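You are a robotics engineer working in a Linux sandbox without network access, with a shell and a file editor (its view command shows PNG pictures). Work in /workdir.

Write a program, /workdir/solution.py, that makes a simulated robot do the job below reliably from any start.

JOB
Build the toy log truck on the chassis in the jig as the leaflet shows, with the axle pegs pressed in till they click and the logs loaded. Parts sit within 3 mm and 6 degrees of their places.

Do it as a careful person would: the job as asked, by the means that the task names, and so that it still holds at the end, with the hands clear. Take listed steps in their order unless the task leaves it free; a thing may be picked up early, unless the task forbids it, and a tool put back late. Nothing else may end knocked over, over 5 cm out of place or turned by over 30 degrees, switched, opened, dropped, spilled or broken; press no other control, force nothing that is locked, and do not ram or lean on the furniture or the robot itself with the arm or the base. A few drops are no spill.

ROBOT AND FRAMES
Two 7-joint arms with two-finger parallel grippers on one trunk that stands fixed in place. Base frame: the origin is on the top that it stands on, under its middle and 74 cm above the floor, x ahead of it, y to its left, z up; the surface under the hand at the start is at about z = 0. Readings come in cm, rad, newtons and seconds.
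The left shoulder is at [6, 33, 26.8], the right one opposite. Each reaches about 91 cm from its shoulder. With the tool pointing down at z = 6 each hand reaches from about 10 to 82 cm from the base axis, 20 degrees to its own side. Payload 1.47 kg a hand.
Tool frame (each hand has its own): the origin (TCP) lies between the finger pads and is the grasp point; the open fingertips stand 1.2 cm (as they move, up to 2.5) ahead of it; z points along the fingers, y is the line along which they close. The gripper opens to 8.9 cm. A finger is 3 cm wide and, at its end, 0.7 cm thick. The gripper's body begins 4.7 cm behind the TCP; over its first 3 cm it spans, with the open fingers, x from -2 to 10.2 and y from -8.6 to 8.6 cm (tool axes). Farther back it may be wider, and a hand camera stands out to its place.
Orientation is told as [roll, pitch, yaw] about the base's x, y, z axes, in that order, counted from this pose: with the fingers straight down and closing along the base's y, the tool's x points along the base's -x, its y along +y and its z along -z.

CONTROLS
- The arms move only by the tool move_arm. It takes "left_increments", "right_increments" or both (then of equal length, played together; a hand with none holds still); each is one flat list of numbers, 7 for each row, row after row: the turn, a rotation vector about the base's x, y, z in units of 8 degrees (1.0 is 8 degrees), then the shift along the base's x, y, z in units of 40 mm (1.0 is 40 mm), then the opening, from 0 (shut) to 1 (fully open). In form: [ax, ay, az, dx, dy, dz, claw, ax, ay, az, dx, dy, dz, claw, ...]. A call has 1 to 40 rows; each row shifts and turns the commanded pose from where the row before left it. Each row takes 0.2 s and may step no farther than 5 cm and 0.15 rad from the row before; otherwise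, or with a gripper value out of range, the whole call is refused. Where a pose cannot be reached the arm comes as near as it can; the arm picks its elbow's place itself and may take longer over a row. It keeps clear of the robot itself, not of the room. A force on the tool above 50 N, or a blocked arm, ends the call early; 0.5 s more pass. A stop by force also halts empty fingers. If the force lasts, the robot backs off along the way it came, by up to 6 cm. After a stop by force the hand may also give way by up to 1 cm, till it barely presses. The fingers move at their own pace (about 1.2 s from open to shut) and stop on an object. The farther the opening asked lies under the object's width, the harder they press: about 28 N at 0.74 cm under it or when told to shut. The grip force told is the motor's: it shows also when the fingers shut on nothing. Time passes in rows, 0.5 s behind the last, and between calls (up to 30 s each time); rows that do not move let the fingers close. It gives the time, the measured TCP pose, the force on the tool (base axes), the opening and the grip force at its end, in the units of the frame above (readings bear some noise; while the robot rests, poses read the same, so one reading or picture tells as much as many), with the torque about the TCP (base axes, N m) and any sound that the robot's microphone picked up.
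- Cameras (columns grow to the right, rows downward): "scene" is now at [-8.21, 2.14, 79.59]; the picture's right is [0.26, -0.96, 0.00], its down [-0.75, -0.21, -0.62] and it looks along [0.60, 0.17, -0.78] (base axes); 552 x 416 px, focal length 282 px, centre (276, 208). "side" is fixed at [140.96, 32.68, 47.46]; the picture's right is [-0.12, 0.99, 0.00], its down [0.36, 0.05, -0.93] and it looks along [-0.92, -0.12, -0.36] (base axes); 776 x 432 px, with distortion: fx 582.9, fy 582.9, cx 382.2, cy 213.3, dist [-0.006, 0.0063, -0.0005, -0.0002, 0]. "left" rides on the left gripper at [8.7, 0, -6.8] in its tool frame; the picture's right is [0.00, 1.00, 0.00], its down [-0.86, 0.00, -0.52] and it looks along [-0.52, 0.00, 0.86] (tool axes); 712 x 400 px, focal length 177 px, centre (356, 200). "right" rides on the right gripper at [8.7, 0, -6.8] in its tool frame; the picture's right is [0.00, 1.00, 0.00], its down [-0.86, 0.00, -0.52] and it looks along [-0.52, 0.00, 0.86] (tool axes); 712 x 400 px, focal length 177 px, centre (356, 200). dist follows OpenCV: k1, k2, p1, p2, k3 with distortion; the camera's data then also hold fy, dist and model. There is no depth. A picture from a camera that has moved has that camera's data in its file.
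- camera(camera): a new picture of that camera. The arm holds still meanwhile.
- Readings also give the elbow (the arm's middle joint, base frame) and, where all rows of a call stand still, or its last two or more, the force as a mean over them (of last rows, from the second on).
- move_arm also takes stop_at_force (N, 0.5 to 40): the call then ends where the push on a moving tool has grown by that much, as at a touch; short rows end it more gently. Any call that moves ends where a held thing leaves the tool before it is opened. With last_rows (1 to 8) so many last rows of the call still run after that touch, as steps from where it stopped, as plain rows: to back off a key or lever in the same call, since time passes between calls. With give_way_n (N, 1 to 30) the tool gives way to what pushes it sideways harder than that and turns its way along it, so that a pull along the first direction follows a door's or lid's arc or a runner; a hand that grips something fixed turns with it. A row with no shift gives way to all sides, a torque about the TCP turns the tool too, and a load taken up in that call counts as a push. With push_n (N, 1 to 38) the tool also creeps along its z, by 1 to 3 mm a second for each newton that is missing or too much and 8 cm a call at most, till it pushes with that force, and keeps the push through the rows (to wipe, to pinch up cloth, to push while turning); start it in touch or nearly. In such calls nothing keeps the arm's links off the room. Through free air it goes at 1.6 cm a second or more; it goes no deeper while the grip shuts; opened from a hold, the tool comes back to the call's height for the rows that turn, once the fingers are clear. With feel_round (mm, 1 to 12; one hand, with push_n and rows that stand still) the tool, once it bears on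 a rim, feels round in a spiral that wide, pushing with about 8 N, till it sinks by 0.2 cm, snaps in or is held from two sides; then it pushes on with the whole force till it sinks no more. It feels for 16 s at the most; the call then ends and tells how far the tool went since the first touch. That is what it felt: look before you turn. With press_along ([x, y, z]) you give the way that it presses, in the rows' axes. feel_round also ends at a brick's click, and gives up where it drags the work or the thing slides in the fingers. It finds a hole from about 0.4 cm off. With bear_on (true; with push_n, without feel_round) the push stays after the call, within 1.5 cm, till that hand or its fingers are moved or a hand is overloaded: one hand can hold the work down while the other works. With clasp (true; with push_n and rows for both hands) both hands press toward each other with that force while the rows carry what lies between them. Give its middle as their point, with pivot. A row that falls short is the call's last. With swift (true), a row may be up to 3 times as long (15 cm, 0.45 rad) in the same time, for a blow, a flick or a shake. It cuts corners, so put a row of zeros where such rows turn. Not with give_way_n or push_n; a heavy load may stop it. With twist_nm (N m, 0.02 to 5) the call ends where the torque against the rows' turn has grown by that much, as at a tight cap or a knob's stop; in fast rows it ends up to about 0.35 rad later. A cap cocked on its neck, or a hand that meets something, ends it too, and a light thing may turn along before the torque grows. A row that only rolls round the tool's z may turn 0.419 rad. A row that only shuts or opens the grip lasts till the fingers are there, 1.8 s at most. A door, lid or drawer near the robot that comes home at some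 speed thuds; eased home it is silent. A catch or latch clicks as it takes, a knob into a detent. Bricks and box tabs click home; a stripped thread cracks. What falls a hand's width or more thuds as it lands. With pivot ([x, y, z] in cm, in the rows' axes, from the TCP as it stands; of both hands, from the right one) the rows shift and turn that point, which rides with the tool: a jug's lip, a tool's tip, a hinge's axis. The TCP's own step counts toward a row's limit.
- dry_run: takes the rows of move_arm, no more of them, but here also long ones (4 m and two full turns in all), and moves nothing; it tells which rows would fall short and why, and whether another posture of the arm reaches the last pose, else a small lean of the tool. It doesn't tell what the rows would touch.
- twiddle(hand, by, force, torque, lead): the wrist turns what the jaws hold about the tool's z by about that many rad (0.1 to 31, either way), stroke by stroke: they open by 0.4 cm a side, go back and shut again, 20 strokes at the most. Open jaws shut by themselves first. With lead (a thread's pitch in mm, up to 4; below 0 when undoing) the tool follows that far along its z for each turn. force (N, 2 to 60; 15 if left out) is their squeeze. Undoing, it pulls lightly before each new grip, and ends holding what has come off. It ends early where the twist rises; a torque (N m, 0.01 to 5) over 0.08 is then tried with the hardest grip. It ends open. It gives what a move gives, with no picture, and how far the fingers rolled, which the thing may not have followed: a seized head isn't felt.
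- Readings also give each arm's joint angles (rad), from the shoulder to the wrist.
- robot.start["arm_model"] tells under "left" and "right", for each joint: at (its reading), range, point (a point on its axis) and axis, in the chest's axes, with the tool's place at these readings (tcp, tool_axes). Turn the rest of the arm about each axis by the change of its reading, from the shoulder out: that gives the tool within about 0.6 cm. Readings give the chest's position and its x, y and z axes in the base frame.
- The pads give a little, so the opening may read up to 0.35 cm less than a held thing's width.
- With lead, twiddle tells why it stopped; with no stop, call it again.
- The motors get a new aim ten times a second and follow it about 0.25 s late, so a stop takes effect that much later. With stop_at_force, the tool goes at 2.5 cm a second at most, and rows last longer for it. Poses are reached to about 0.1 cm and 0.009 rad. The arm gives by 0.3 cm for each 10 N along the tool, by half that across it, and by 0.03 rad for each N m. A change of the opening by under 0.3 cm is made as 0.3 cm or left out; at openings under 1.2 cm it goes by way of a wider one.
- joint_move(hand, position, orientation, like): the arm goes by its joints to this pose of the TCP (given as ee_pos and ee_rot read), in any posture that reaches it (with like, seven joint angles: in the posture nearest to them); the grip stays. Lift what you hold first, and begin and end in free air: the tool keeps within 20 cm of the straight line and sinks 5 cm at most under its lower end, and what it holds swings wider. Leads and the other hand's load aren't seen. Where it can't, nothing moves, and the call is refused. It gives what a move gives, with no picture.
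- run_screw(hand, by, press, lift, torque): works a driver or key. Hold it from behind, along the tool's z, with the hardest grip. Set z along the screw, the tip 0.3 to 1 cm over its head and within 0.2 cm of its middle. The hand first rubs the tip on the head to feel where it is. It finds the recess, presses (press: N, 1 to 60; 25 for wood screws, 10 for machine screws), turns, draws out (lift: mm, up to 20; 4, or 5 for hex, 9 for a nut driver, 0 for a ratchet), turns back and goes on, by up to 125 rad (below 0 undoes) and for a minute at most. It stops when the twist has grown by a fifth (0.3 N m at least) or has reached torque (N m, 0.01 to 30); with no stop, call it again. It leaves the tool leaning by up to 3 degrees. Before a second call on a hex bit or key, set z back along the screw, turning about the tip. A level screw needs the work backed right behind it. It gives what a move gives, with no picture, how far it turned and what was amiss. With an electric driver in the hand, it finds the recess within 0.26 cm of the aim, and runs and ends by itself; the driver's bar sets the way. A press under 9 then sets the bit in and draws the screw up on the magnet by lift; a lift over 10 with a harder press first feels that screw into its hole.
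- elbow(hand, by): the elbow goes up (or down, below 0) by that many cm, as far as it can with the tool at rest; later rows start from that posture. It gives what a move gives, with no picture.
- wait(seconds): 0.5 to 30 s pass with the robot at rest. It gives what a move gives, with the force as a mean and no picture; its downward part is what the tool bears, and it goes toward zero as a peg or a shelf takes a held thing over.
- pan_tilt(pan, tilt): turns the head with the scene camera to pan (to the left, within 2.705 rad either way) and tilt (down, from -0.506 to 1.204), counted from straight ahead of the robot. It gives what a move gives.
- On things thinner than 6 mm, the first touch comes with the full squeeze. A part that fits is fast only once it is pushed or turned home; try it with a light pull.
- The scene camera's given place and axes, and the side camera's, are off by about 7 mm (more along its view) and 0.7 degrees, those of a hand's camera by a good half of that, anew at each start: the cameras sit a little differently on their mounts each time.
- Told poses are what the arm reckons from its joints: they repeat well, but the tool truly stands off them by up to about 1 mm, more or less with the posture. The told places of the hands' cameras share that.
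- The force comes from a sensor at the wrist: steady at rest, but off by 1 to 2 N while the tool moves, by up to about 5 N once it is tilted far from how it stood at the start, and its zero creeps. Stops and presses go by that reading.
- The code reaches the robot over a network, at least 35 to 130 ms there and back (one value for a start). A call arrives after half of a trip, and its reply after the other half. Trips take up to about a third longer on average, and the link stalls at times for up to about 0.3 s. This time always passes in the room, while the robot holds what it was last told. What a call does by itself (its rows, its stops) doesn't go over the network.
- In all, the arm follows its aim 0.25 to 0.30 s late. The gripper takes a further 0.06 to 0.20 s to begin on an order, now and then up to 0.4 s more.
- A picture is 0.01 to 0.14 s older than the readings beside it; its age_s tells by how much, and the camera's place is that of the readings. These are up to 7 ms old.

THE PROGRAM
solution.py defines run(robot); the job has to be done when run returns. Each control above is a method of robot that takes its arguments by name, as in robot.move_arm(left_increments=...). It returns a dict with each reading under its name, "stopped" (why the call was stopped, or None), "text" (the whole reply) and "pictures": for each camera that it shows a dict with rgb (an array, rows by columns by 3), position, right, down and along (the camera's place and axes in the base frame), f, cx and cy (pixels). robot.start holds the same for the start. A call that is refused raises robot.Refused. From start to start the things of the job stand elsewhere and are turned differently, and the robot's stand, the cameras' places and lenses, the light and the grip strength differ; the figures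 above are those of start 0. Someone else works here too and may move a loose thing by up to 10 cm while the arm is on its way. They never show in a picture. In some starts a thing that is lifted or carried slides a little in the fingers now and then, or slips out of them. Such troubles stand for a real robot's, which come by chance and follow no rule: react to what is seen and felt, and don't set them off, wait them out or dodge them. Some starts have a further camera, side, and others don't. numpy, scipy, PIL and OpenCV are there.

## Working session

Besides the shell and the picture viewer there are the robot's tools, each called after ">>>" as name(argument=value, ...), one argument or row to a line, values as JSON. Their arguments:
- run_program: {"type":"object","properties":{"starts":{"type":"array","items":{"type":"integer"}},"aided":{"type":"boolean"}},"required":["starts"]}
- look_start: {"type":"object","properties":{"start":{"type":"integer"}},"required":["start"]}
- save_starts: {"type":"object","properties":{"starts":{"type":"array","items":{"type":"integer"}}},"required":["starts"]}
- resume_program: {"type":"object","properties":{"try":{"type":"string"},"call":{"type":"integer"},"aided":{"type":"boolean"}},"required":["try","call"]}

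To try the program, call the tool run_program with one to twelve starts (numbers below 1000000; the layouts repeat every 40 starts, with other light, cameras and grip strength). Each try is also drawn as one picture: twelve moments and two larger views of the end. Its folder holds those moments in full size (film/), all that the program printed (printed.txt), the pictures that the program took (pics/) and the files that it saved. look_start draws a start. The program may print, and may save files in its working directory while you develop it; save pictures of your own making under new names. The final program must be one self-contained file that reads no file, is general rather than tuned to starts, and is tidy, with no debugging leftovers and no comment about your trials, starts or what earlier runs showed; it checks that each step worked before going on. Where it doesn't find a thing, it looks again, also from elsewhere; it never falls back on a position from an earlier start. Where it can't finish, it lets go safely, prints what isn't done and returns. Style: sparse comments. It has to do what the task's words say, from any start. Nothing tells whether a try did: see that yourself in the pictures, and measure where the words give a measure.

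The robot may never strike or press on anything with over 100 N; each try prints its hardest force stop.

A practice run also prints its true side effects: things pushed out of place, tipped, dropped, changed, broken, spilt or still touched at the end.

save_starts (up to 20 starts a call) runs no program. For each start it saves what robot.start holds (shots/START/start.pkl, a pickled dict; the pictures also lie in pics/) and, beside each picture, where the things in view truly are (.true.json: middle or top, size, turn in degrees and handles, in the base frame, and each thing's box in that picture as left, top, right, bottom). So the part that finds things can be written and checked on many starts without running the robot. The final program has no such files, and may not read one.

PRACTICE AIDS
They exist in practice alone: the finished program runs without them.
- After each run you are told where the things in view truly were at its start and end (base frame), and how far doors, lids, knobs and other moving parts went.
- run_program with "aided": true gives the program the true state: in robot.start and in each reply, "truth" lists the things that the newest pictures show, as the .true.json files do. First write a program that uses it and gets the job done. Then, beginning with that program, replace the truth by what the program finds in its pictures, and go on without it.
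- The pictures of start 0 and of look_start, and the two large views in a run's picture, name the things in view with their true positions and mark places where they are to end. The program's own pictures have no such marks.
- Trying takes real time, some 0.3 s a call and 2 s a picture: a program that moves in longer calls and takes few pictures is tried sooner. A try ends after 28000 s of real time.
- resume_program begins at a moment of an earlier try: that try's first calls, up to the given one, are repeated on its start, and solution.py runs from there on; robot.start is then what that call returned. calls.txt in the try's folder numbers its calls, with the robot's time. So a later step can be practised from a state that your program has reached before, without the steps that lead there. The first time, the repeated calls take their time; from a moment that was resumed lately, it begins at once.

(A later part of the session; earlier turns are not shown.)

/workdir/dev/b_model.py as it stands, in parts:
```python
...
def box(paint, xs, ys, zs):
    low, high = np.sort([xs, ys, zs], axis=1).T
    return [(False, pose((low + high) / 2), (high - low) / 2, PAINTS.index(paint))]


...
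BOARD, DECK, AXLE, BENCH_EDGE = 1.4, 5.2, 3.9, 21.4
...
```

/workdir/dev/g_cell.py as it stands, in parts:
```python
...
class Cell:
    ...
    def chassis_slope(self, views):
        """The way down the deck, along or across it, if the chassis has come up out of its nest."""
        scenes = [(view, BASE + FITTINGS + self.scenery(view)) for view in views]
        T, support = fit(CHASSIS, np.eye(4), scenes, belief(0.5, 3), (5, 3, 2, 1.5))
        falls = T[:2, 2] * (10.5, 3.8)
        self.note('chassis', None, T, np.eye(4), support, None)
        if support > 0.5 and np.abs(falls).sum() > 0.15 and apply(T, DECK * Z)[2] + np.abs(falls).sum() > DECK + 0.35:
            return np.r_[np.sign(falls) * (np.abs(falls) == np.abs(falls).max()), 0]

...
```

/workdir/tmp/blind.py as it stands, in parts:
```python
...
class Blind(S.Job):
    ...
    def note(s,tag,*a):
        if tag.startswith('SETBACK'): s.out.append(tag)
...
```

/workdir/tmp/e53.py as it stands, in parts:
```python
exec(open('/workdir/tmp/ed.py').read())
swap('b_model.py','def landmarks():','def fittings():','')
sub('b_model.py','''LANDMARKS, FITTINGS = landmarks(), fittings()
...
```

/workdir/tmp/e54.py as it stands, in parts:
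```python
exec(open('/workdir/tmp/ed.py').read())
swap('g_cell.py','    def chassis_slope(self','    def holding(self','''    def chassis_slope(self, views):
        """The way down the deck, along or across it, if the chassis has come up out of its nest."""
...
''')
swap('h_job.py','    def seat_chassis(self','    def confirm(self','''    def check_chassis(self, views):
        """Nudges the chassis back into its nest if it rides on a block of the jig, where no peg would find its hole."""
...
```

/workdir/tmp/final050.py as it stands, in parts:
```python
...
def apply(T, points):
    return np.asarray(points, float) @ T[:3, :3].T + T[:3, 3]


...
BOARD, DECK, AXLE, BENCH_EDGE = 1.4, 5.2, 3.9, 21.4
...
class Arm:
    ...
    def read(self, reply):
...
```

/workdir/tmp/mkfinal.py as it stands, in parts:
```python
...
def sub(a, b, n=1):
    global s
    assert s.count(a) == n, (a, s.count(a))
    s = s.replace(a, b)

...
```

```bash
cd /workdir && for d in $(ls -d runs/* | tail -2); do echo $d; grep -v "stock <\|stock " $d/notes.txt | cut -c1-150; done
```

```text
runs/058_start288
[14 193s] misfit 0.72
[14 193s] misfit 0.59
[14 193s] JIG [53.84, 21.56, 0.54] [-0.06  0.25 44.91] cam [ 9.38  0.06 -7.96] [0.84 0.78 0.72 0.65 0.71]
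[14 193s] OVERVIEW [0.84 0.78 0.72 0.65 0.71]
[22 204s] chassis - [ 0.01 -0.31  0.06] [-2.9  0.2 -0.6] 0.75 F [-0.1 -0.6 -0.1] w 8.87
[22 204s] TAKE peg [  6.5  -19.     3.21] px -1.20 depth 1.15 head -90 lean 15 roll 0 st 0.88 bend 0.72 tw 36 cost 2.1 w 1.46 room 1.6
[25 211s] pick <0.19 -0.16 -0.49 t90 y-180> peg [-0.05 -0.02 -0.04] [ 1.1  0.  -1.2] 0.95 jig [ 0.03 -0.17  0.03] 0.75
[30 220s] held <0.18 -0.06 -0.53 t90 y-180> peg [ 0.05 -0.01 -0.  ] [ 1.5  0.  -0.5] 0.97 jig [0.11 0.01 0.  ] 0.62
[32 224s] creep peg [ 0.05 -0.57  0.1 ] [-0.3 -0.2 -0.1] 0.49 F [-0.1 -1.   0.6] w 1.43
[33 224s] creep peg [ 0.03 -0.56  0.08] [-0.3 -0.2 -0.2] 5.09 F [ 0.5 -5.6  0.6] w 1.43
[34 225s] creep peg [ 0.02 -0.56  0.09] [-0.3 -0.2 -0.2] 6.57 F [ 0.1 -7.1  1.2] w 1.43
[35 226s] creep peg [ 0.   -0.54  0.13] [-0.6 -0.3 -0.3] 9.76 F [  0.8 -10.2   1.3] w 1.43
[35 226s] insert peg [ 0.02 -0.56  0.24] [-0.6 -0.3 -0.3] 0.54 F [  0.8 -10.2   1.3] w 1.43
[39 230s] done <0.17 -0.17 -0.54 t90 y-1> wheel [ 0.   -0.05 -0.03] [-0.  -0.  -1.1] 0.64 jig [ 0.09 -0.09 -0.06] 0.68
[39 230s] done <0.23 -0.12 -0.63 t94 y-165> peg [-0.05 -0.06 -0.06] [ 1.3  0.  -0.1] 0.95 jig [ 0.09 -0.09 -0.06] 0.68
[42 237s] creep - [-0.06 -0.45  0.03] [ 0.3  0.2 -0.1] 1.27 F [-0.1 -1.3  0.2] w 0.0
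[43 238s] creep - [-0.05 -0.42  0.05] [-0.1  0.2 -0.3] 5.87 F [-0.1 -5.9  0.4] w 0.0
[44 239s] creep - [-0.03 -0.42  0.04] [-0.2  0.2 -0.3] 7.57 F [ 0.  -7.6  0.7] w 0.0
[45 240s] creep - [-0.04 -0.4   0.15] [-0.4  0.2 -0.3] 10.04 F [ -0.2 -10.1   1. ] w 0.0
[45 240s] pressed peg [-0.04 -1.8   0.15] [-0.4  0.2 -0.3] 0.00 F [ -0.2 -10.1   1. ] w 0.0
[48 244s] SETBACK the peg did not click 0.00
[64 273s] misfit 0.71
[64 273s] misfit 0.76
[64 273s] JIG [53.82, 21.54, 0.48] [ 0.01  0.18 44.98] cam [ 9.35  0.12 -7.97] [0.82 0.74 0.69 0.63 0.68]
[64 273s] OVERVIEW [0.82 0.74 0.69 0.63 0.68]
[79 300s] found <0.15 0.13 -0.50 t95 y-164> peg [-6.21 -7.44  3.73] [ 83.   52.6 -48.7] 0.75 jig [ 0.08 -0.03  0.01] 0.56
[79 300s] chassis - [-0.04 -0.29  0.08] [-2.7  0.2 -0.9] 0.78 F [-0.2 -0.5  0.1] w 8.87
[79 300s] TAKE peg [-6.21 -7.44  3.73] px -0.60 depth 1.15 head -90 lean -4 roll 0 st 0.75 bend 0.85 tw 19 cost 0.5 w 1.46 room 1.6
[82 307s] pick <0.15 0.16 -0.53 t95 y-164> peg [ 0.   -0.03  0.01] [ 0.7  0.  -0. ] 0.91 jig [ 0.05  0.02 -0.  ] 0.54
[85 312s] creep peg [-0.02 -0.89 -0.02] [ 0.   0.2 -0. ] -0.07 F [-0.1 -0.1  0.1] w 1.43
[86 313s] creep peg [-0.   -0.7  -0.01] [-0.1  0.2 -0. ] 1.91 F [ 0.2 -2.1 -0.1] w 1.43
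[87 314s] creep peg [ 0.03 -0.68  0.14] [-0.5 -0.  -0.1] 6.29 F [ 0.6 -6.4 -0.7] w 1.43
[88 315s] creep peg [ 0.02 -0.67  0.15] [-0.6 -0.  -0.1] 8.06 F [ 1.  -8.2  0.3] w 1.43
[88 315s] worked peg [ 0.02 -0.67  0.15] [-0.6 -0.  -0.1] 0.67 F [ 1.  -8.2  0.3] w 1.43
[89 316s] creep peg [ 0.02 -0.63  0.13] [-0.6 -0.  -0.1] 7.64 F [ 0.3 -7.8 -0.5] w 1.43
[89 316s] worked peg [ 0.02 -0.63  0.28] [-0.6 -0.  -0.1] 0.63 F [ 0.3 -7.8 -0.5] w 1.43
[94 320s] done <0.20 -0.06 -0.38 t90 y0> wheel [ 0.   -0.15 -0.12] [ 0.3  0.  -0.3] 0.79 jig [0.07 0.01 0.04] 0.57
[94 320s] done <0.23 0.13 -0.53 t94 y-165> peg [-0.02 -0.18 -0.1 ] [1.8 0.  0.1] 0.95 jig [0.07 0.01 0.04] 0.57
[97 328s] creep - [ 0.01 -0.54  0.06] [ 0.   0.2 -0.1] 1.84 F [-0.1 -2.2  0.1] w 0.0
[98 328s] creep - [ 0.   -0.52  0.07] [-0.2  0.1 -0.2] 4.17 F [-0.3 -4.5  0.6] w 0.0
[99 329s] creep - [-0.05 -0.51  0.08] [-0.4  0.1 -0.2] 6.01 F [-0.1 -6.4  0.7] w 0.0
[100 330s] creep - [-0.05 -0.49  0.14] [-0.7  0.1 -0.3] 8.91 F [-0.1 -9.3  1.1] w 0.0
[100 330s] pressed peg [-0.05 -1.89  0.14] [-0.7  0.1 -0.3] 0.00 F [-0.1 -9.3  1.1] w 0.0
[103 334s] SETBACK the peg did not click 0.00
[117 360s] misfit 1.01
[117 360s] misfit 0.64
[117 360s] JIG [53.85, 21.6, 0.52] [ 0.    0.19 45.03] cam [ 9.29  0.07 -8.  ] [0.81 0.74 0.69 0.64 0.67]
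[117 360s] OVERVIEW [0.81 0.74 0.69 0.64 0.67]
[132 386s] found <0.12 0.08 -0.59 t94 y-165> peg [-6.26 -7.41  3.76] [ 79.5  61.5 -57.2] 0.73 jig [ 0.09 -0.   -0.02] 0.54
[132 386s] chassis - [-0.03 -0.31  0.11] [-2.8 -0.1 -0.9] 0.77 F [-0.4  0.1  0.4] w 8.87
[132 386s] TAKE peg [-6.26 -7.41  3.76] px -0.60 depth 1.15 head -90 lean -5 roll 0 st 0.75 bend 0.87 tw 20 cost 0.8 w 1.46 room 1.6
[135 392s] pick <0.13 0.13 -0.60 t94 y-165> peg [-0.01 -0.05  0.01] [ 0.2 -0.   0.3] 0.95 jig [0.08 0.   0.01] 0.57
[139 399s] creep peg [-0.12 -0.8  -0.06] [0.  0.1 0. ] 0.14 F [-0.1 -0.3  0.2] w 1.43
[140 400s] creep peg [-0.09 -0.71 -0.06] [-0.1  0.   0. ] 3.40 F [ 0.4 -3.5 -0.4] w 1.43
[141 401s] creep peg [-0.03 -0.69  0.06] [-0.5  0.  -0.1] 6.15 F [ 0.2 -6.3 -0.7] w 1.43
[142 402s] creep peg [-0.01 -0.69  0.1 ] [-0.5  0.  -0.1] 7.43 F [-0.5 -7.6 -0.7] w 1.43
[142 402s] worked peg [-0.01 -0.69  0.1 ] [-0.5  0.  -0.1] 0.69 F [-0.5 -7.6 -0.7] w 1.43
[143 402s] creep peg [-0.02 -0.67  0.15] [-0.7 -0.1 -0.1] 7.71 F [ 0.2 -7.9 -1. ] w 1.43
[143 402s] worked peg [-0.02 -0.67  0.3 ] [-0.7 -0.1 -0.1] 0.67 F [ 0.2 -7.9 -1. ] w 1.43
[144 403s] creep peg [-0.03 -0.66  0.07] [-0.5  0.  -0.1] 7.00 F [-0.8 -7.1 -0.7] w 1.43
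[144 403s] worked peg [-0.03 -0.66  0.37] [-0.5  0.  -0.1] 0.66 F [-0.8 -7.1 -0.7] w 1.43
[145 404s] creep peg [-0.03 -0.64  0.01] [-0.7  0.  -0.1] 8.56 F [ 0.1 -8.7 -2.4] w 1.43
[145 404s] worked peg [-0.03 -0.64  0.46] [-0.7  0.  -0.1] 0.64 F [ 0.1 -8.7 -2.4] w 1.43
[150 408s] done <0.18 -0.07 -0.42 t90 y-1> wheel [-0.05 -0.17 -0.11] [ 0.   0.  -0.3] 0.79 jig [ 0.05  0.01 -0.01] 0.59
[150 408s] done <0.18 0.10 -0.58 t93 y-171> peg [-0.14 -0.13 -0.08] [ 1.6  0.  -1.6] 0.92 jig [ 0.05  0.01 -0.01] 0.59
[153 416s] creep - [-0.14 -0.55  0.04] [-0.1 -0.1  0.1] 1.49 F [ 0.1 -1.6  0.3] w 0.0
[154 416s] creep - [-0.06 -0.51  0.02] [-0.5 -0.3 -0.1] 5.16 F [ 0.1 -5.2  0.9] w 0.0
[155 417s] creep - [-0.01 -0.5   0.03] [-0.6 -0.3 -0.1] 6.93 F [-0.1 -7.   1.1] w 0.0
[156 418s] creep - [-0.08 -0.5   0.16] [-0.9 -0.3 -0.2] 10.82 F [  0.1 -10.9   0.8] w 0.0
[156 418s] pressed peg [-0.08 -1.9   0.16] [-0.9 -0.3 -0.2] 0.00 F [  0.1 -10.9   0.8] w 0.0
[159 422s] SETBACK the peg did not click 0.00
[176 453s] misfit 0.69
[176 453s] misfit 0.64
[176 453s] JIG [53.83, 21.59, 0.43] [-0.01  0.19 44.83] cam [ 9.33  0.1  -7.88] [0.81 0.74 0.69 0.65 0.7 ]
[176 453s] OVERVIEW [0.81 0.74 0.69 0.65 0.7 ]
[191 478s] found <0.14 0.09 -0.53 t94 y-166> peg [-6.28 -7.41  3.62] [ 74.8  87.  -71.5] 0.70 jig [ 0.11 -0.02  0.02] 0.60
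[191 478s] chassis - [-0.01 -0.34  0.12] [-3.   0.2 -1. ] 0.78 F [-0.2 -0.4  0.5] w 8.87
[195 488s] creep - [ 0.13 -0.94 -0.06] [ 0.1 -0.   0. ] 0.00 F [ 0.1 -0.3  0.4] w 0.0
[196 489s] creep - [ 0.03 -0.87  0.05] [ 0.1 -0.   0. ] -0.07 F [-0.2 -0.2  0.3] w 0.0
[197 490s] creep - [-0.05 -0.67  0.04] [ 0.1 -0.   0. ] -0.21 F [-0.4 -0.1  0.1] w 0.0
[198 490s] creep - [ 0.03 -0.51  0.01] [ 0.1 -0.  -0.1] -0.21 F [-0.1 -0.1  0.4] w 0.0
[199 491s] creep - [ 0.02 -0.33 -0.02] [ 0.1 -0.   0. ] 0.14 F [ 0.  -0.4  0.3] w 0.0
[200 492s] creep - [ 0.01 -0.3   0.03] [-0.1 -0.  -0.1] 2.76 F [ 0.5 -3.   0. ] w 0.0
[201 493s] creep - [ 0.05 -0.24  0.04] [-0.2 -0.1 -0.1] 3.53 F [ 0.7 -3.8  0.4] w 0.0
[202 494s] creep - [ 0.03 -0.22  0.13] [-0.4 -0.3 -0.1] 4.45 F [ 1.1 -4.7  0.5] w 0.0
[203 495s] SETBACK the chassis came up out of its nest 0.00
[218 522s] misfit 0.28
[218 522s] misfit 0.23
[218 522s] JIG [53.97, 21.55, 0.02] [ 0.08  0.1  44.87] cam [ 9.21  0.1  -7.48] [0.88 0.88 0.91 0.84 0.82]
[218 522s] OVERVIEW [0.88 0.88 0.91 0.84 0.82]
[218 522s] chassis - [0.02 0.04 0.03] [ 0.5  0.1 -0. ] 0.92 F [-0.8 -0.4  1.1] w 8.87
[218 522s] TAKE peg [-6.28 -7.41  3.62] px -0.60 depth 1.15 head -93 lean -13 roll -0 st 0.81 bend 1.09 tw 19 cost 1.0 w 1.46 room 1.6
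[221 530s] pick <0.12 0.06 -0.27 t93 y-169> peg [0.06 0.08 0.2 ] [-1.4 -0.4  1.9] 0.94 jig [0.03 0.02 0.04] 0.87
[225 537s] creep peg [ 0.09 -0.85  0.03] [0.  0.1 0.1] 1.98 F [-0.8 -1.9  2.1] w 1.43
[226 538s] creep peg [ 0.02 -0.77  0.03] [-0.1 -0.1 -0. ] 4.67 F [-0.8 -4.6  1. ] w 1.43
[227 539s] creep peg [ 0.03 -0.54  0.01] [-0.1  0.1  0.1] 2.55 F [-0.9 -2.5  1.2] w 1.43
[228 540s] creep peg [ 0.03 -0.36 -0.01] [-0.1  0.1  0.1] 2.76 F [-1.  -2.7  1.7] w 1.43
[229 540s] creep peg [ 0.03 -0.25 -0.06] [-0.1  0.1  0.1] 3.18 F [-0.7 -3.1  1.1] w 1.43
[230 541s] creep peg [-0.01 -0.21  0.04] [-0.4 -0.1  0. ] 7.57 F [ 0.9 -7.5 -1.1] w 1.43
[230 541s] worked peg [-0.01 -0.21  0.04] [-0.4 -0.1  0. ] 0.21 F [ 0.9 -7.5 -1.1] w 1.43
[234 544s] done <0.14 0.01 -0.09 t93 y-7> wheel [-0.03  0.    0.07] [-2.4  0.  -0.1] 0.94 jig [-0.05  0.03 -0.08] 0.92
[234 544s] done <0.16 -0.11 -0.05 t86 y-196> peg [-0.03  0.1   0.17] [-1.8 -0.   0.2] 0.99 jig [-0.05  0.03 -0.08] 0.92
[237 552s] creep - [ 0.06 -0.12  0.06] [-0.5 -0.   0. ] 4.53 F [-0.2 -4.7  0.5] w 0.0
[238 553s] creep - [-0.01 -0.11  0.1 ] [-0.6 -0.  -0.2] 7.99 F [-0.4 -8.2  0.4] w 0.0
[239 554s] creep - [-0.02 -0.09  0.14] [-0.7  0.1 -0.2] 9.12 F [-0.1 -9.3  0.4] w 0.0
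[239 554s] creep - [-0.02 -2.09  0.14] [-0.7  0.1 -0.2] 9.12 F [-0.1 -9.3  0.4] w 0.0
[240 554s] creep - [-0.02 -1.99  0.16] [-0.9  0.  -0.3] 12.16 F [  0.1 -12.4   0.3] w 0.0
[241 555s] creep - [-0.   -1.89  0.  ] [-1.   0.  -0.3] 12.59 F [ -0.2 -12.8   0.6] w 0.0
[242 556s] creep - [ 0.   -1.84  0.05] [-1.1  0.  -0.3] 13.72 F [ -0.3 -13.9   0.7] w 0.0
[243 557s] creep - [ 0.05 -1.32 -0.17] [-0.6  0.1 -0.2] 8.34 F [-0.1 -8.6  0.8] w 0.0
[244 558s] creep - [ 0.02 -1.08 -0.11] [-0.6 -0.  -0.2] 8.98 F [ 0.3 -9.2  0.5] w 0.0
[245 559s] creep - [-0.03 -0.87 -0.05] [-0.7 -0.  -0.2] 9.33 F [ 0.4 -9.5  0.4] w 0.0
[246 559s] TEXT move_arm heard: snap
[246 559s] creep - [ 0.03 -0.48 -0.02] [-0.6 -0.  -0.2] 8.34 F [ 0.2 -8.6  0.1] w 0.0
[247 560s] pressed peg [0.02 0.13 0.05] [-0.7 -0.  -0.2] 1.00 F [ 0.4 -9.5  0.3] w 0.0
[267 593s] OVERVIEW [0.88 0.87 0.95 0.83 0.81]
runs/059_start288
[14 235s] misfit 0.69
[14 235s] misfit 0.68
[14 235s] JIG [53.81, 21.56, 0.52] [ 0.02  0.24 44.94] cam [ 9.36  0.07 -7.93] [0.81 0.75 0.72 0.62 0.71]
[14 235s] OVERVIEW [0.81 0.75 0.72 0.62 0.71]
[36 274s] found <0.30 0.11 -0.38 t94 y-162> peg [-6.19 -7.43  3.5 ] [ 80.9  63.  -52.9] 0.73 jig [ 0.09 -0.04 -0.04] 0.60
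[36 274s] chassis - [ 0.01 -0.35  0.07] [-2.9  0.1 -0.9] 0.74 F [-0.1 -0.1  0.3] w 8.87
[36 274s] TAKE peg [-6.19 -7.43  3.5 ] px -0.60 depth 1.15 head -88 lean -7 roll 0 st 0.77 bend 0.94 tw 17 cost 0.5 w 1.46 room 1.6
[39 280s] pick <0.24 0.07 -0.48 t94 y-162> peg [0.06 0.03 0.14] [-1.7 -0.1 -0. ] 0.97 jig [ 0.07  0.   -0.05] 0.52
[43 287s] creep peg [ 0.05 -0.87 -0.01] [ 0.2 -0.1  0.1] 0.14 F [-0.1 -0.1 -0.1] w 1.43
[44 288s] creep peg [-0.03 -0.63  0.01] [ 0.1 -0.1  0.1] 1.77 F [-0.1 -1.7  0. ] w 1.43
[45 288s] creep peg [ 0.02 -0.62  0.1 ] [-0.2 -0.3 -0. ] 4.67 F [ 0.2 -4.6 -0.6] w 1.43
[46 289s] creep peg [ 0.02 -0.62  0.14] [-0.5 -0.3 -0. ] 6.79 F [ 0.8 -6.7 -0.7] w 1.43
[47 290s] creep peg [ 0.   -0.61  0.17] [-0.7 -0.3 -0.1] 9.62 F [ 0.8 -9.5  0.3] w 1.43
[47 290s] worked peg [ 0.   -0.61  0.17] [-0.7 -0.3 -0.1] 0.61 F [ 0.8 -9.5  0.3] w 1.43
[51 293s] done <0.18 -0.06 -0.42 t90 y0> wheel [ 0.01 -0.18 -0.11] [-0.7 -0.  -0.1] 0.78 jig [ 0.06 -0.01 -0.03] 0.56
[51 293s] done <0.20 0.14 -0.50 t95 y-163> peg [ 0.02 -0.28 -0.17] [ 2.1 -0.   0.9] 0.96 jig [ 0.06 -0.01 -0.03] 0.56
[63 312s] creep - [ 0.08 -0.5   0.13] [ 0.  0. -0.] 0.35 F [-0.  -0.6  0.5] w 0.0
[64 313s] creep - [-0.05 -0.47  0.13] [-0.4 -0.  -0.1] 4.38 F [ 0.1 -4.6  0.8] w 0.0
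[65 314s] creep - [-0.07 -0.46  0.11] [-0.7 -0.  -0.2] 7.42 F [-0.1 -7.6  1. ] w 0.0
[66 315s] creep - [-0.06 -0.44  0.15] [-0.8 -0.1 -0.2] 8.77 F [-0.2 -9.   0.8] w 0.0
[66 315s] pressed peg [-0.06 -1.84  0.15] [-0.8 -0.1 -0.2] 0.00 F [-0.2 -9.   0.8] w 0.0
[69 319s] SETBACK the peg did not click 0.00
[86 350s] misfit 0.59
[86 350s] misfit 0.42
[86 350s] JIG [53.87, 21.6, 0.42] [-0.01  0.17 44.94] cam [ 9.33  0.07 -7.86] [0.81 0.74 0.72 0.64 0.65]
[86 350s] OVERVIEW [0.81 0.74 0.72 0.64 0.65]
[111 391s] found <0.09 0.08 -0.38 t95 y-164> peg [-6.24 -7.38  3.49] [ 79.2  78.8 -63.6] 0.69 jig [ 0.06 -0.01 -0.  ] 0.60
[111 391s] chassis - [-0.   -0.36  0.12] [-3.2  0.1 -1. ] 0.75 F [-0.4 -0.3  0.2] w 8.87
[111 391s] TAKE peg [-6.24 -7.38  3.49] px -0.60 depth 0.75 head -91 lean -13 roll 0 st 0.81 bend 1.10 tw 18 cost 0.9 w 1.46 room 1.6
[114 398s] pick <0.09 0.06 -0.48 t95 y-164> peg [0.02 0.01 0.15] [-2.4 -0.2  1.1] 0.97 jig [-0.01 -0.01 -0.09] 0.54
[117 404s] creep peg [ 0.02 -0.78 -0.07] [ 0.2  0.1 -0.1] -2.40 F [ 0.1  2.3 -0.9] w 1.43
[118 405s] creep peg [-0.05 -0.66  0.12] [-0.2 -0.1 -0. ] 0.14 F [-0.1 -0.2  0. ] w 1.43
[119 406s] creep peg [ 0.02 -0.58  0.06] [-0.5 -0.1 -0.2] 3.89 F [ 0.4 -4.  -0.1] w 1.43
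[120 407s] creep peg [ 0.01 -0.56  0.11] [-0.8 -0.2 -0.3] 6.51 F [ 0.6 -6.6 -0.5] w 1.43
[121 408s] creep peg [-0.01 -0.57  0.13] [-0.9 -0.1 -0.3] 7.78 F [ 0.2 -7.8 -0.1] w 1.43
[121 408s] worked peg [-0.01 -0.57  0.13] [-0.9 -0.1 -0.3] 0.57 F [ 0.2 -7.8 -0.1] w 1.43
[125 411s] done <0.10 -0.04 -0.33 t90 y0> wheel [ 0.02 -0.19 -0.09] [-0.7 -0.  -0.5] 0.77 jig [-0.01  0.01 -0.07] 0.57
[125 411s] done <0.18 0.09 -0.41 t95 y-163> peg [-0.03 -0.24 -0.15] [ 1.7 -0.   0.6] 0.96 jig [-0.01  0.01 -0.07] 0.57
[128 418s] creep - [-0.   -0.54  0.08] [ 0.1 -0.  -0. ] 1.41 F [-0.1 -1.7  0.4] w 0.0
[129 419s] creep - [-0.02 -0.53  0.1 ] [-0.3 -0.  -0.1] 4.38 F [-0.1 -4.7  0.3] w 0.0
[130 420s] creep - [-0.03 -0.51  0.17] [-0.6 -0.2 -0.1] 7.64 F [ 0.1 -7.9  0.7] w 0.0
[131 421s] creep - [-0.04 -0.49  0.1 ] [-0.7 -0.2 -0.1] 9.26 F [ 0.1 -9.5  0.6] w 0.0
[131 421s] pressed peg [-0.04 -1.89  0.1 ] [-0.7 -0.2 -0.1] 0.00 F [ 0.1 -9.5  0.6] w 0.0
[134 425s] SETBACK the peg did not click 0.00
[148 451s] misfit 0.72
[148 451s] misfit 0.40
[148 451s] JIG [53.89, 21.58, 0.54] [-0.01  0.17 44.94] cam [ 9.39  0.06 -7.96] [0.83 0.74 0.7  0.63 0.67]
[148 451s] OVERVIEW [0.83 0.74 0.7  0.63 0.67]
[180 494s] found <0.12 0.13 -0.40 t95 y-163> peg [-6.25 -7.42  3.47] [ 89.3  49.5 -42.9] 0.71 jig [ 0.11 -0.02 -0.06] 0.58
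[180 494s] chassis - [-0.01 -0.33  0.03] [-2.9  0.1 -0.9] 0.70 F [-0.1 -0.2  0.6] w 8.87
[180 494s] TAKE peg [-6.25 -7.42  3.47] px -0.60 depth 1.15 head -90 lean -9 roll 0 st 0.78 bend 0.97 tw 18 cost 0.6 w 1.46 room 1.6
[183 501s] pick <0.10 0.08 -0.51 t95 y-163> peg [0.01 0.04 0.13] [-1.1  0.  -0. ] 0.96 jig [ 0.06  0.   -0.07] 0.51
[187 508s] creep peg [-0.04 -1.05 -0.1 ] [-0.2 -0.1 -0.2] 0.07 F [-0.1 -0.1  0.3] w 1.43
[188 509s] creep peg [ 0.05 -0.79 -0.09] [-0.1 -0.1 -0.2] -0.00 F [-0.2 -0.1  0.3] w 1.43
[189 510s] creep peg [-0.02 -0.63  0.03] [-0.4 -0.1 -0.2] 3.75 F [ 0.6 -3.8 -0.8] w 1.43
[190 511s] creep peg [-0.03 -0.63  0.04] [-0.5 -0.1 -0.3] 5.02 F [ 0.  -5.1  0.1] w 1.43
[191 511s] creep peg [-0.02 -0.59  0.11] [-0.7 -0.2 -0.3] 7.14 F [ 0.6 -7.2 -0.4] w 1.43
[191 511s] worked peg [-0.02 -0.59  0.11] [-0.7 -0.2 -0.3] 0.59 F [ 0.6 -7.2 -0.4] w 1.43
[195 515s] done <0.15 -0.04 -0.42 t90 y0> wheel [-0.02 -0.17 -0.13] [-0.   0.  -0.8] 0.76 jig [ 0.07  0.01 -0.02] 0.59
[195 515s] done <0.14 0.10 -0.54 t95 y-163> peg [-0.07 -0.28 -0.15] [ 2.   0.  -0.1] 0.94 jig [ 0.07  0.01 -0.02] 0.59
[207 532s] creep - [-0.04 -0.53 -0.02] [-0.1  0.2  0.1] 1.27 F [-0.2 -1.2  0.6] w 0.0
[208 533s] creep - [-0.05 -0.5   0.02] [-0.4  0.1  0. ] 5.16 F [-0.3 -5.1  1. ] w 0.0
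[209 534s] creep - [ 0.02 -0.47  0.09] [-0.6  0.1  0. ] 8.34 F [ 0.2 -8.3  0.7] w 0.0
[209 534s] pressed peg [ 0.02 -1.87  0.09] [-0.6  0.1  0. ] 0.00 F [ 0.2 -8.3  0.7] w 0.0
[212 538s] SETBACK the peg did not click 0.00
[228 567s] misfit 0.66
[228 567s] misfit 0.60
[228 567s] JIG [53.84, 21.55, 0.5] [-0.04  0.2  45.04] cam [ 9.32  0.09 -7.96] [0.81 0.75 0.68 0.64 0.7 ]
[228 567s] OVERVIEW [0.81 0.75 0.68 0.64 0.7 ]
[250 600s] found <0.19 0.09 -0.53 t95 y-162> peg [-6.29 -7.38  3.65] [ 83.1  61.2 -53.8] 0.75 jig [ 0.12 -0.02  0.01] 0.55
[250 600s] chassis - [-0.01 -0.35  0.11] [-3.1  0.1 -0.9] 0.75 F [-0.3  0.   0.6] w 8.87
[250 600s] TAKE peg [-6.29 -7.38  3.65] px 0.00 depth 0.75 head -90 lean -8 roll -0 st 0.76 bend 0.95 tw 19 cost 0.9 w 1.46 room 1.6
[253 606s] pick <0.17 0.11 -0.55 t95 y-162> peg [ 0.02 -0.03  0.05] [-1.1  0.  -0. ] 0.98 jig [ 0.05  0.   -0.04] 0.50
[257 613s] creep peg [ 0.05 -0.72 -0.03] [ 0.2 -0.1 -0.2] 0.00 F [-0.  -0.3  0.4] w 1.43
[258 614s] creep peg [ 0.03 -0.69 -0.01] [ 0.  -0.2 -0.3] 2.97 F [ 0.7 -3.3 -0.2] w 1.43
[259 614s] creep peg [ 0.01 -0.67  0.02] [-0.3 -0.3 -0.3] 5.95 F [ 1.8 -6.2 -0.6] w 1.43
[260 615s] creep peg [-0.01 -0.62  0.13] [-0.5 -0.3 -0.4] 7.85 F [ 2.2 -8.1 -0.5] w 1.43
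[260 615s] worked peg [-0.01 -0.62  0.13] [-0.5 -0.3 -0.4] 0.62 F [ 2.2 -8.1 -0.5] w 1.43
[264 618s] done <0.21 -0.04 -0.46 t90 y0> wheel [-0.04 -0.17 -0.06] [ 0.1  0.  -0.1] 0.79 jig [ 0.05  0.   -0.05] 0.57
[264 618s] done <0.23 0.07 -0.56 t94 y-163> peg [-0.07 -0.16 -0.1 ] [ 2.   0.  -0.5] 0.96 jig [ 0.05  0.   -0.05] 0.57
[267 626s] creep - [-0.   -0.5  -0.01] [-0.4 -0.4  0.1] 1.34 F [-0.4 -1.1  0.5] w 0.0
[268 626s] creep - [-0.03 -0.47  0.04] [-0.5  0.1  0.1] 5.58 F [-0.3 -5.4  1.5] w 0.0
[269 627s] creep - [ 0.01 -0.49  0.05] [-0.7  0.   0. ] 6.86 F [-0.4 -6.6  1.2] w 0.0
[270 628s] creep - [-0.07 -0.44  0.19] [-0.9  0.1  0. ] 9.05 F [-0.5 -8.8  1.4] w 0.0
[270 628s] pressed peg [-0.07 -1.84  0.19] [-0.9  0.1  0. ] 0.00 F [-0.5 -8.8  1.4] w 0.0
[273 632s] SETBACK the peg did not click 0.00
[287 658s] misfit 0.73
[287 658s] misfit 0.68
[287 658s] JIG [53.86, 21.58, 0.47] [ 0.05  0.22 44.96] cam [ 9.35  0.04 -7.92] [0.81 0.74 0.68 0.62 0.65]
[287 658s] OVERVIEW [0.81 0.74 0.68 0.62 0.65]
[302 685s] found <0.11 0.09 -0.51 t95 y-163> peg [-6.24 -7.4   3.72] [ 80.6  60.3 -55.6] 0.76 jig [ 0.09  0.   -0.02] 0.54
[302 685s] chassis - [-0.02 -0.32  0.08] [-3.   0.3 -0.9] 0.72 F [-0.4 -0.5  0.5] w 8.87
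[302 685s] TAKE peg [-6.24 -7.4   3.72] px -0.60 depth 1.15 head -90 lean -5 roll -0 st 0.75 bend 0.88 tw 20 cost 0.8 w 1.46 room 1.6
[305 691s] pick <0.12 0.16 -0.52 t95 y-163> peg [ 0.   -0.07  0.01] [ 0.2 -0.1  0.6] 0.90 jig [ 0.07  0.   -0.02] 0.55
[309 697s] creep peg [-0.02 -0.89 -0.08] [ 0.6  0.5 -0.3] -0.14 F [-0.1  0.   0.2] w 1.43
[310 698s] creep peg [-0.02 -0.74 -0.08] [ 0.6  0.5 -0.3] 1.27 F [-0.8 -1.4 -0.1] w 1.43
[311 699s] creep peg [ 0.   -0.72  0.08] [-0.1  0.3 -0.5] 6.79 F [ 0.7 -6.9 -0.6] w 1.43
[312 700s] creep peg [ 0.02 -0.68  0.17] [-0.2  0.3 -0.5] 7.78 F [-0.3 -7.9  0.9] w 1.43
[312 700s] worked peg [ 0.02 -0.68  0.17] [-0.2  0.3 -0.5] 0.68 F [-0.3 -7.9  0.9] w 1.43
[313 701s] creep peg [ 0.02 -0.67  0.11] [-0.2  0.3 -0.5] 8.27 F [ 0.1 -8.4 -0.5] w 1.43
[313 701s] worked peg [ 0.02 -0.67  0.26] [-0.2  0.3 -0.5] 0.67 F [ 0.1 -8.4 -0.5] w 1.43
[314 702s] creep peg [ 0.01 -0.64  0.04] [-0.4  0.3 -0.5] 8.20 F [-0.1 -8.3 -0.3] w 1.43
[314 702s] worked peg [ 0.01 -0.64  0.34] [-0.4  0.3 -0.5] 0.64 F [-0.1 -8.3 -0.3] w 1.43
[319 706s] done <0.14 -0.10 -0.44 t90 y1> wheel [ 0.   -0.12 -0.04] [ 0.2 -0.   0.8] 0.82 jig [ 0.02 -0.01 -0.04] 0.61
[319 706s] done <0.13 0.04 -0.54 t94 y-164> peg [ 0.05 -0.11 -0.07] [ 1.5 -0.   1.2] 0.98 jig [ 0.02 -0.01 -0.04] 0.61
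[322 714s] creep - [-0.06 -0.52  0.  ] [-0.1  0.2  0. ] 1.06 F [-0.3 -1.3  0.7] w 0.0
[323 714s] creep - [-0.01 -0.5   0.04] [ 0.1  0.3 -0.2] 5.52 F [-0.4 -5.7  0.6] w 0.0
[324 715s] creep - [-0.08 -0.47  0.09] [-0.1  0.3 -0.2] 7.85 F [-0.6 -8.1  0.9] w 0.0
[325 716s] creep - [ 0.03 -0.47  0.03] [-0.2  0.3 -0.2] 9.26 F [-0.7 -9.5  0.7] w 0.0
[325 716s] pressed peg [ 0.03 -1.87  0.03] [-0.2  0.3 -0.2] 0.00 F [-0.7 -9.5  0.7] w 0.0
[328 720s] SETBACK the peg did not click 0.00
[345 750s] misfit 1.01
[345 750s] misfit 0.57
[345 750s] JIG [53.84, 21.57, 0.6] [-0.01  0.24 44.89] cam [ 9.35  0.12 -8.04] [0.82 0.75 0.72 0.65 0.71]
[345 750s] OVERVIEW [0.82 0.75 0.72 0.65 0.71]
[367 784s] found <0.25 0.14 -0.74 t94 y-165> peg [-6.22 -7.44  3.68] [ 88.1  61.7 -51.5] 0.69 jig [ 0.06 -0.01 -0.05] 0.59
[367 784s] chassis - [-0.05 -0.34  0.05] [-3.   0.3 -0.9] 0.73 F [ 0.1 -0.5  0.7] w 8.87
[367 784s] TAKE peg [-6.22 -7.44  3.68] px -0.60 depth 1.15 head -91 lean -12 roll 0 st 0.80 bend 1.07 tw 18 cost 0.8 w 1.46 room 1.6
[370 791s] pick <0.25 0.18 -0.75 t94 y-165> peg [ 0.04 -0.05  0.05] [-2.1 -0.3  1.8] 0.93 jig [ 0.05 -0.01 -0.04] 0.49
[373 797s] creep peg [ 0.07 -0.87  0.08] [ 0.   0.  -0.1] 0.28 F [-0.  -0.3  1.2] w 1.43
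[374 798s] creep peg [ 0.01 -0.69  0.07] [-0.1 -0.2 -0.1] 1.06 F [ 0.9 -1.1  1.9] w 1.43
[375 799s] creep peg [-0.02 -0.65  0.07] [-0.3 -0.2 -0.3] 4.24 F [ 0.8 -4.2  1.3] w 1.43
[376 799s] creep peg [-0.05 -0.65  0.04] [-0.6 -0.3 -0.4] 6.57 F [ 1.3 -6.6  1.5] w 1.43
[377 800s] creep peg [-0.07 -0.64  0.07] [-0.9 -0.2 -0.4] 9.69 F [ 0.9 -9.7  0.6] w 1.43
[377 800s] worked peg [-0.07 -0.64  0.07] [-0.9 -0.2 -0.4] 0.64 F [ 0.9 -9.7  0.6] w 1.43
[381 803s] done <0.12 -0.00 -0.55 t90 y-1> wheel [-0.02 -0.16 -0.07] [-0.2 -0.  -0.9] 0.85 jig [ 0.05  0.01 -0.04] 0.58
[381 803s] done <0.20 0.16 -0.63 t94 y-166> peg [-0.12 -0.18 -0.12] [ 1.7  0.  -1.3] 0.96 jig [ 0.05  0.01 -0.04] 0.58
[384 811s] creep - [-0.02 -0.52  0.14] [-0.6 -0.2  0.1] 1.27 F [-0.5 -1.2  0.4] w 0.0
[385 812s] creep - [-0.05 -0.52  0.06] [-0.3 -0.1  0. ] 5.59 F [-0.3 -5.5  0.7] w 0.0
[386 813s] creep - [ 0.05 -0.51  0.08] [-0.3 -0.1  0. ] 6.93 F [-0.1 -6.9  1.1] w 0.0
[387 813s] creep - [-0.04 -0.49  0.14] [-0.7 -0.2 -0.1] 10.39 F [  0.2 -10.3   0.7] w 0.0
[387 813s] pressed peg [-0.04 -1.89  0.14] [-0.7 -0.2 -0.1] 0.00 F [  0.2 -10.3   0.7] w 0.0
[390 817s] SETBACK the peg did not click 0.00
```

```bash
cd /workdir && export OMP_NUM_THREADS=1 OPENBLAS_NUM_THREADS=1; cat > tmp/e55.py <<'E'
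exec(open('/workdir/tmp/ed.py').read())
sub('g_cell.py''','''        if support > 0.5 and np.abs(falls).sum() > 0.15 and apply(T, DECK * Z)[2] + np.abs(falls).sum() > DECK + 0.35:
''','''        if support > 0.5 and np.abs(falls).sum() > 0.15:
''')
E
sed -i "s/sub('g_cell.py''',/sub('g_cell.py',/" tmp/e55.py; python3 tmp/e55.py && cat tmp/blind.py | head -40; python3 tmp/mkfinal.py; diff tmp/final050.py fin/solution.py
```

```text
"""picture-free run of the job logic: python3 tmp/blind.py LAYOUTS"""
import sys,io,contextlib,time;sys.path.insert(0,'/workdir/tmp')
from fake import *
class V: support=1
moving=[0]
class Blind(S.Job):
    def travel(s,*a):
        moving[0]=1;super().travel(*a);moving[0]=0
    def lowered(s,path,*a): return path if os.environ.get('HIGH') else super().lowered(path,*a)
    def find_board(s): return None
    def survey(s,p):
        s.jig=s.arm.frame=s.robot.J;s.surveyed=True;s.arm.swing(pose((2,4,33),hand_axes(-90,25)));s.out=[];return s.overview()
    def look(s):
        v=V();v.tool=s.arm.pose;return v
    def true(s,part): return inv(s.jig)@s.robot.parts[s.parts.index(part)][1]
    def see(s,part,T,*a,**k):
        L=s.true(part)
        if part.kind!='cab': L=pose(L[:3,3],turn_onto(T[:3,2],L[:3,2]*np.sign(L[:3,2]@T[:3,2]))@T[:3,:3])
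        return L,1
    def check_load(s): return False
    def is_there(s,p,v): return near(p.kind,s.true(p),p.pose,.3,6)
    def find(s,part,views):
        part.pose=s.true(part);n=len(s.look_at(part.middle));s.out+=[f'views{n}']*(n<3);return True
    def take(s,part,plan):
        start,grip,width=part.pose,plan.approach,plan.width;T=start@grip;st,bd,tw=s.arm.strain(T)
        if part.kind=='cab': s.out.append(f'cab@{len(STEPS)-len(s.missing())}(c{plan.cost:.0f}{"A"*(plan.room>2)} l{angle(T[:3,2],-Z):.0f} s{st:.2f})')
        s.out+=[f'{part.kind}{plan.cost:.0f}']*int(part.kind!='cab' and plan.cost>9)
        if os.environ.get('V'): print(part.kind,start[:3,3].round(1),f'c{plan.cost:.1f} head {np.degrees(np.arctan2(T[1,0],T[0,0])):.0f} lean {np.degrees(np.arcsin(T[2,0])):.0f} st {st:.2f} bd {bd:.2f} tw {tw:.1f} ->',plan.end[:3,3].round(1),plan.end[:3,0].round(1),np.round(s.arm.strain(plan.end@plan.grip),2),file=sys.stderr)
        super().take(part,plan)
    def way_off(s,part):
        w=super().way_off(part)
        if part.kind=='log': s.out.append(f'L{part.middle[1]:.0f}:{len(w)}:'+'>'.join(f'{awkwardness(s.arm,shifted(s.arm.target,x)):.0f}' for x in w))
        return w
    def shove(s,part):
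        n=s.parts.index(part);old=part.middle;super().shove(part)
        if part.pose is None: s.robot.parts[n][1]=shifted(s.robot.parts[n][1],s.jig[:3,:3]@(part.lost_at-old));s.out.append(f'shove{(part.lost_at-old).round(1)}')
    def note(s,tag,*a):
        if tag.startswith('SETBACK'): s.out.append(tag)
for i in map(int,sys.argv[1:]):
    hits={};low={};last=[np.eye(4)]
145,149d144
< def landmarks():
<     shape = chassis() + box('board', (-19.5, 14.47), (-34.97, 34.97), (0, BOARD))
<     return shape + box('jig', (-7.0, 1.5), (-32.48, -23.98), (BOARD, 2.7))
< 
< 
175c170,172
< LANDMARKS, FITTINGS = landmarks(), fittings()
---
> CHASSIS, FITTINGS = chassis(), fittings()
> BASE = box('board', (-19.5, 14.47), (-34.97, 34.97), (0, BOARD)) + box('jig', (-7.0, 1.5), (-32.48, -23.98), (BOARD, 2.7))
> LANDMARKS = CHASSIS + BASE
1155a1153,1160
>     def chassis_slope(self, views):
>         """The way down the deck, along or across it, if the chassis has come up out of its nest."""
>         scenes = [(view, BASE + FITTINGS + self.scenery(view)) for view in views]
>         T, support = fit(CHASSIS, np.eye(4), scenes, belief(0.5, 3), (5, 3, 2, 1.5))
>         falls = T[:2, 2] * (10.5, 3.8)
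>         if support > 0.5 and np.abs(falls).sum() > 0.15:
>             return np.r_[np.sign(falls) * (np.abs(falls) == np.abs(falls).max()), 0]
> 
1434c1439
<         self.gripped, self.doubt, self.dice = None, 0.0, np.random.default_rng(0)
---
>         self.gripped, self.nudges, self.doubt, self.dice = None, 0, 0.0, np.random.default_rng(0)
1606c1611,1612
<             self.go([shifted(tool, in_view * back)], 0.5)
---
>             # A wheel is drawn away from the chassis's side, which it could drag up.
>             self.go([shifted(before, 0.4 * apart), shifted(tool, in_view * back + apart)], 0.5)
1663a1670,1684
>     def check_chassis(self, views):
>         """Nudges the chassis back into its nest if it rides on a block of the jig, where no peg would find its hole."""
>         arm, way = self.arm, self.chassis_slope(views) if self.nudges < 4 else None
>         if way is None:
>             return
>         tool = pose(-way * (11.0, 5.1, 0) + (DECK - 1.0 + finger_reach(0)) * Z, hand_axes(-90))
>         beside = shifted(tool, -1.0 * way)
>         self.nudges, self.jolted, arm.opening = self.nudges + 1, True, 0
>         self.travel(shifted(beside, 4 * Z))
>         arm.grip(0)
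>         if self.go([beside], touch=6):
>             self.creep(tool, -way, arm.force, 3 + self.nudges)
>         self.go([shifted(arm.pose, -0.6 * way + h * Z) for h in (0, 5)])
>         raise Setback('the chassis came up out of its nest')
> 
1669a1691
>         return views
1695c1717
<         self.confirm([part])
---
>         return self.confirm([part])
1857c1879
<         self.seat(part, None if started else self.prepare(part, goal, options), goal)
---
>         views = self.seat(part, None if started else self.prepare(part, goal, options), goal)
1858a1881,1882
>         if kind == 'wheel':
>             self.check_chassis(views)
1885a1910,1911
>         if any(STEPS[step][0] == 'peg' for step in self.missing()):
>             self.check_chassis(views)
```

```bash
cd /workdir && export OMP_NUM_THREADS=1 OPENBLAS_NUM_THREADS=1; cat > tmp/e56.py <<'E'
exec(open('/workdir/tmp/ed.py').read())
sub('b_model.py','''BASE = box('board', (-19.5, 14.47), (-34.97, 34.97), (0, BOARD)) + box('jig', (-7.0, 1.5), (-32.48, -23.98), (BOARD, 2.7))
''','''BASE = (box('board', (-19.5, 14.47), (-34.97, 34.97), (0, BOARD))
        + box('jig', (-7.0, 1.5), (-32.48, -23.98), (BOARD, 2.7)))
''')
sub('h_job.py','''Nudges the chassis back into its nest if it rides on a block of the jig, where no peg would find its hole.''','''Nudges the chassis back into its nest if it rides on a block, where no peg would find its hole.''')
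E
python3 tmp/e56.py; sed -i 's/    def check_load(s): return False/    def check_load(s): return False\n    def chassis_slope(s,v): return None/' tmp/blind.py; python3 tmp/mkfinal.py && cp fin/solution.py solution.py && awk 'length>120' solution.py | wc -l; grep -c "note(" solution.py; md5sum solution.py; cp solution.py tmp/final060.py; timeout 100 python3 tmp/blind.py 8 2>&1 | tail -3 | cut -c1-300
```

```text
0
0
a80d5556558224b7f04a49f61004f895  solution.py
8 [] 473s w3.7/7 p4.1/7 c6.6/11 s3.6/7 l5.3/10 cab@8(c2 l15 s0.91) L25:2:1>0 log10 L31:2:2>0 L28:2:0>0
```

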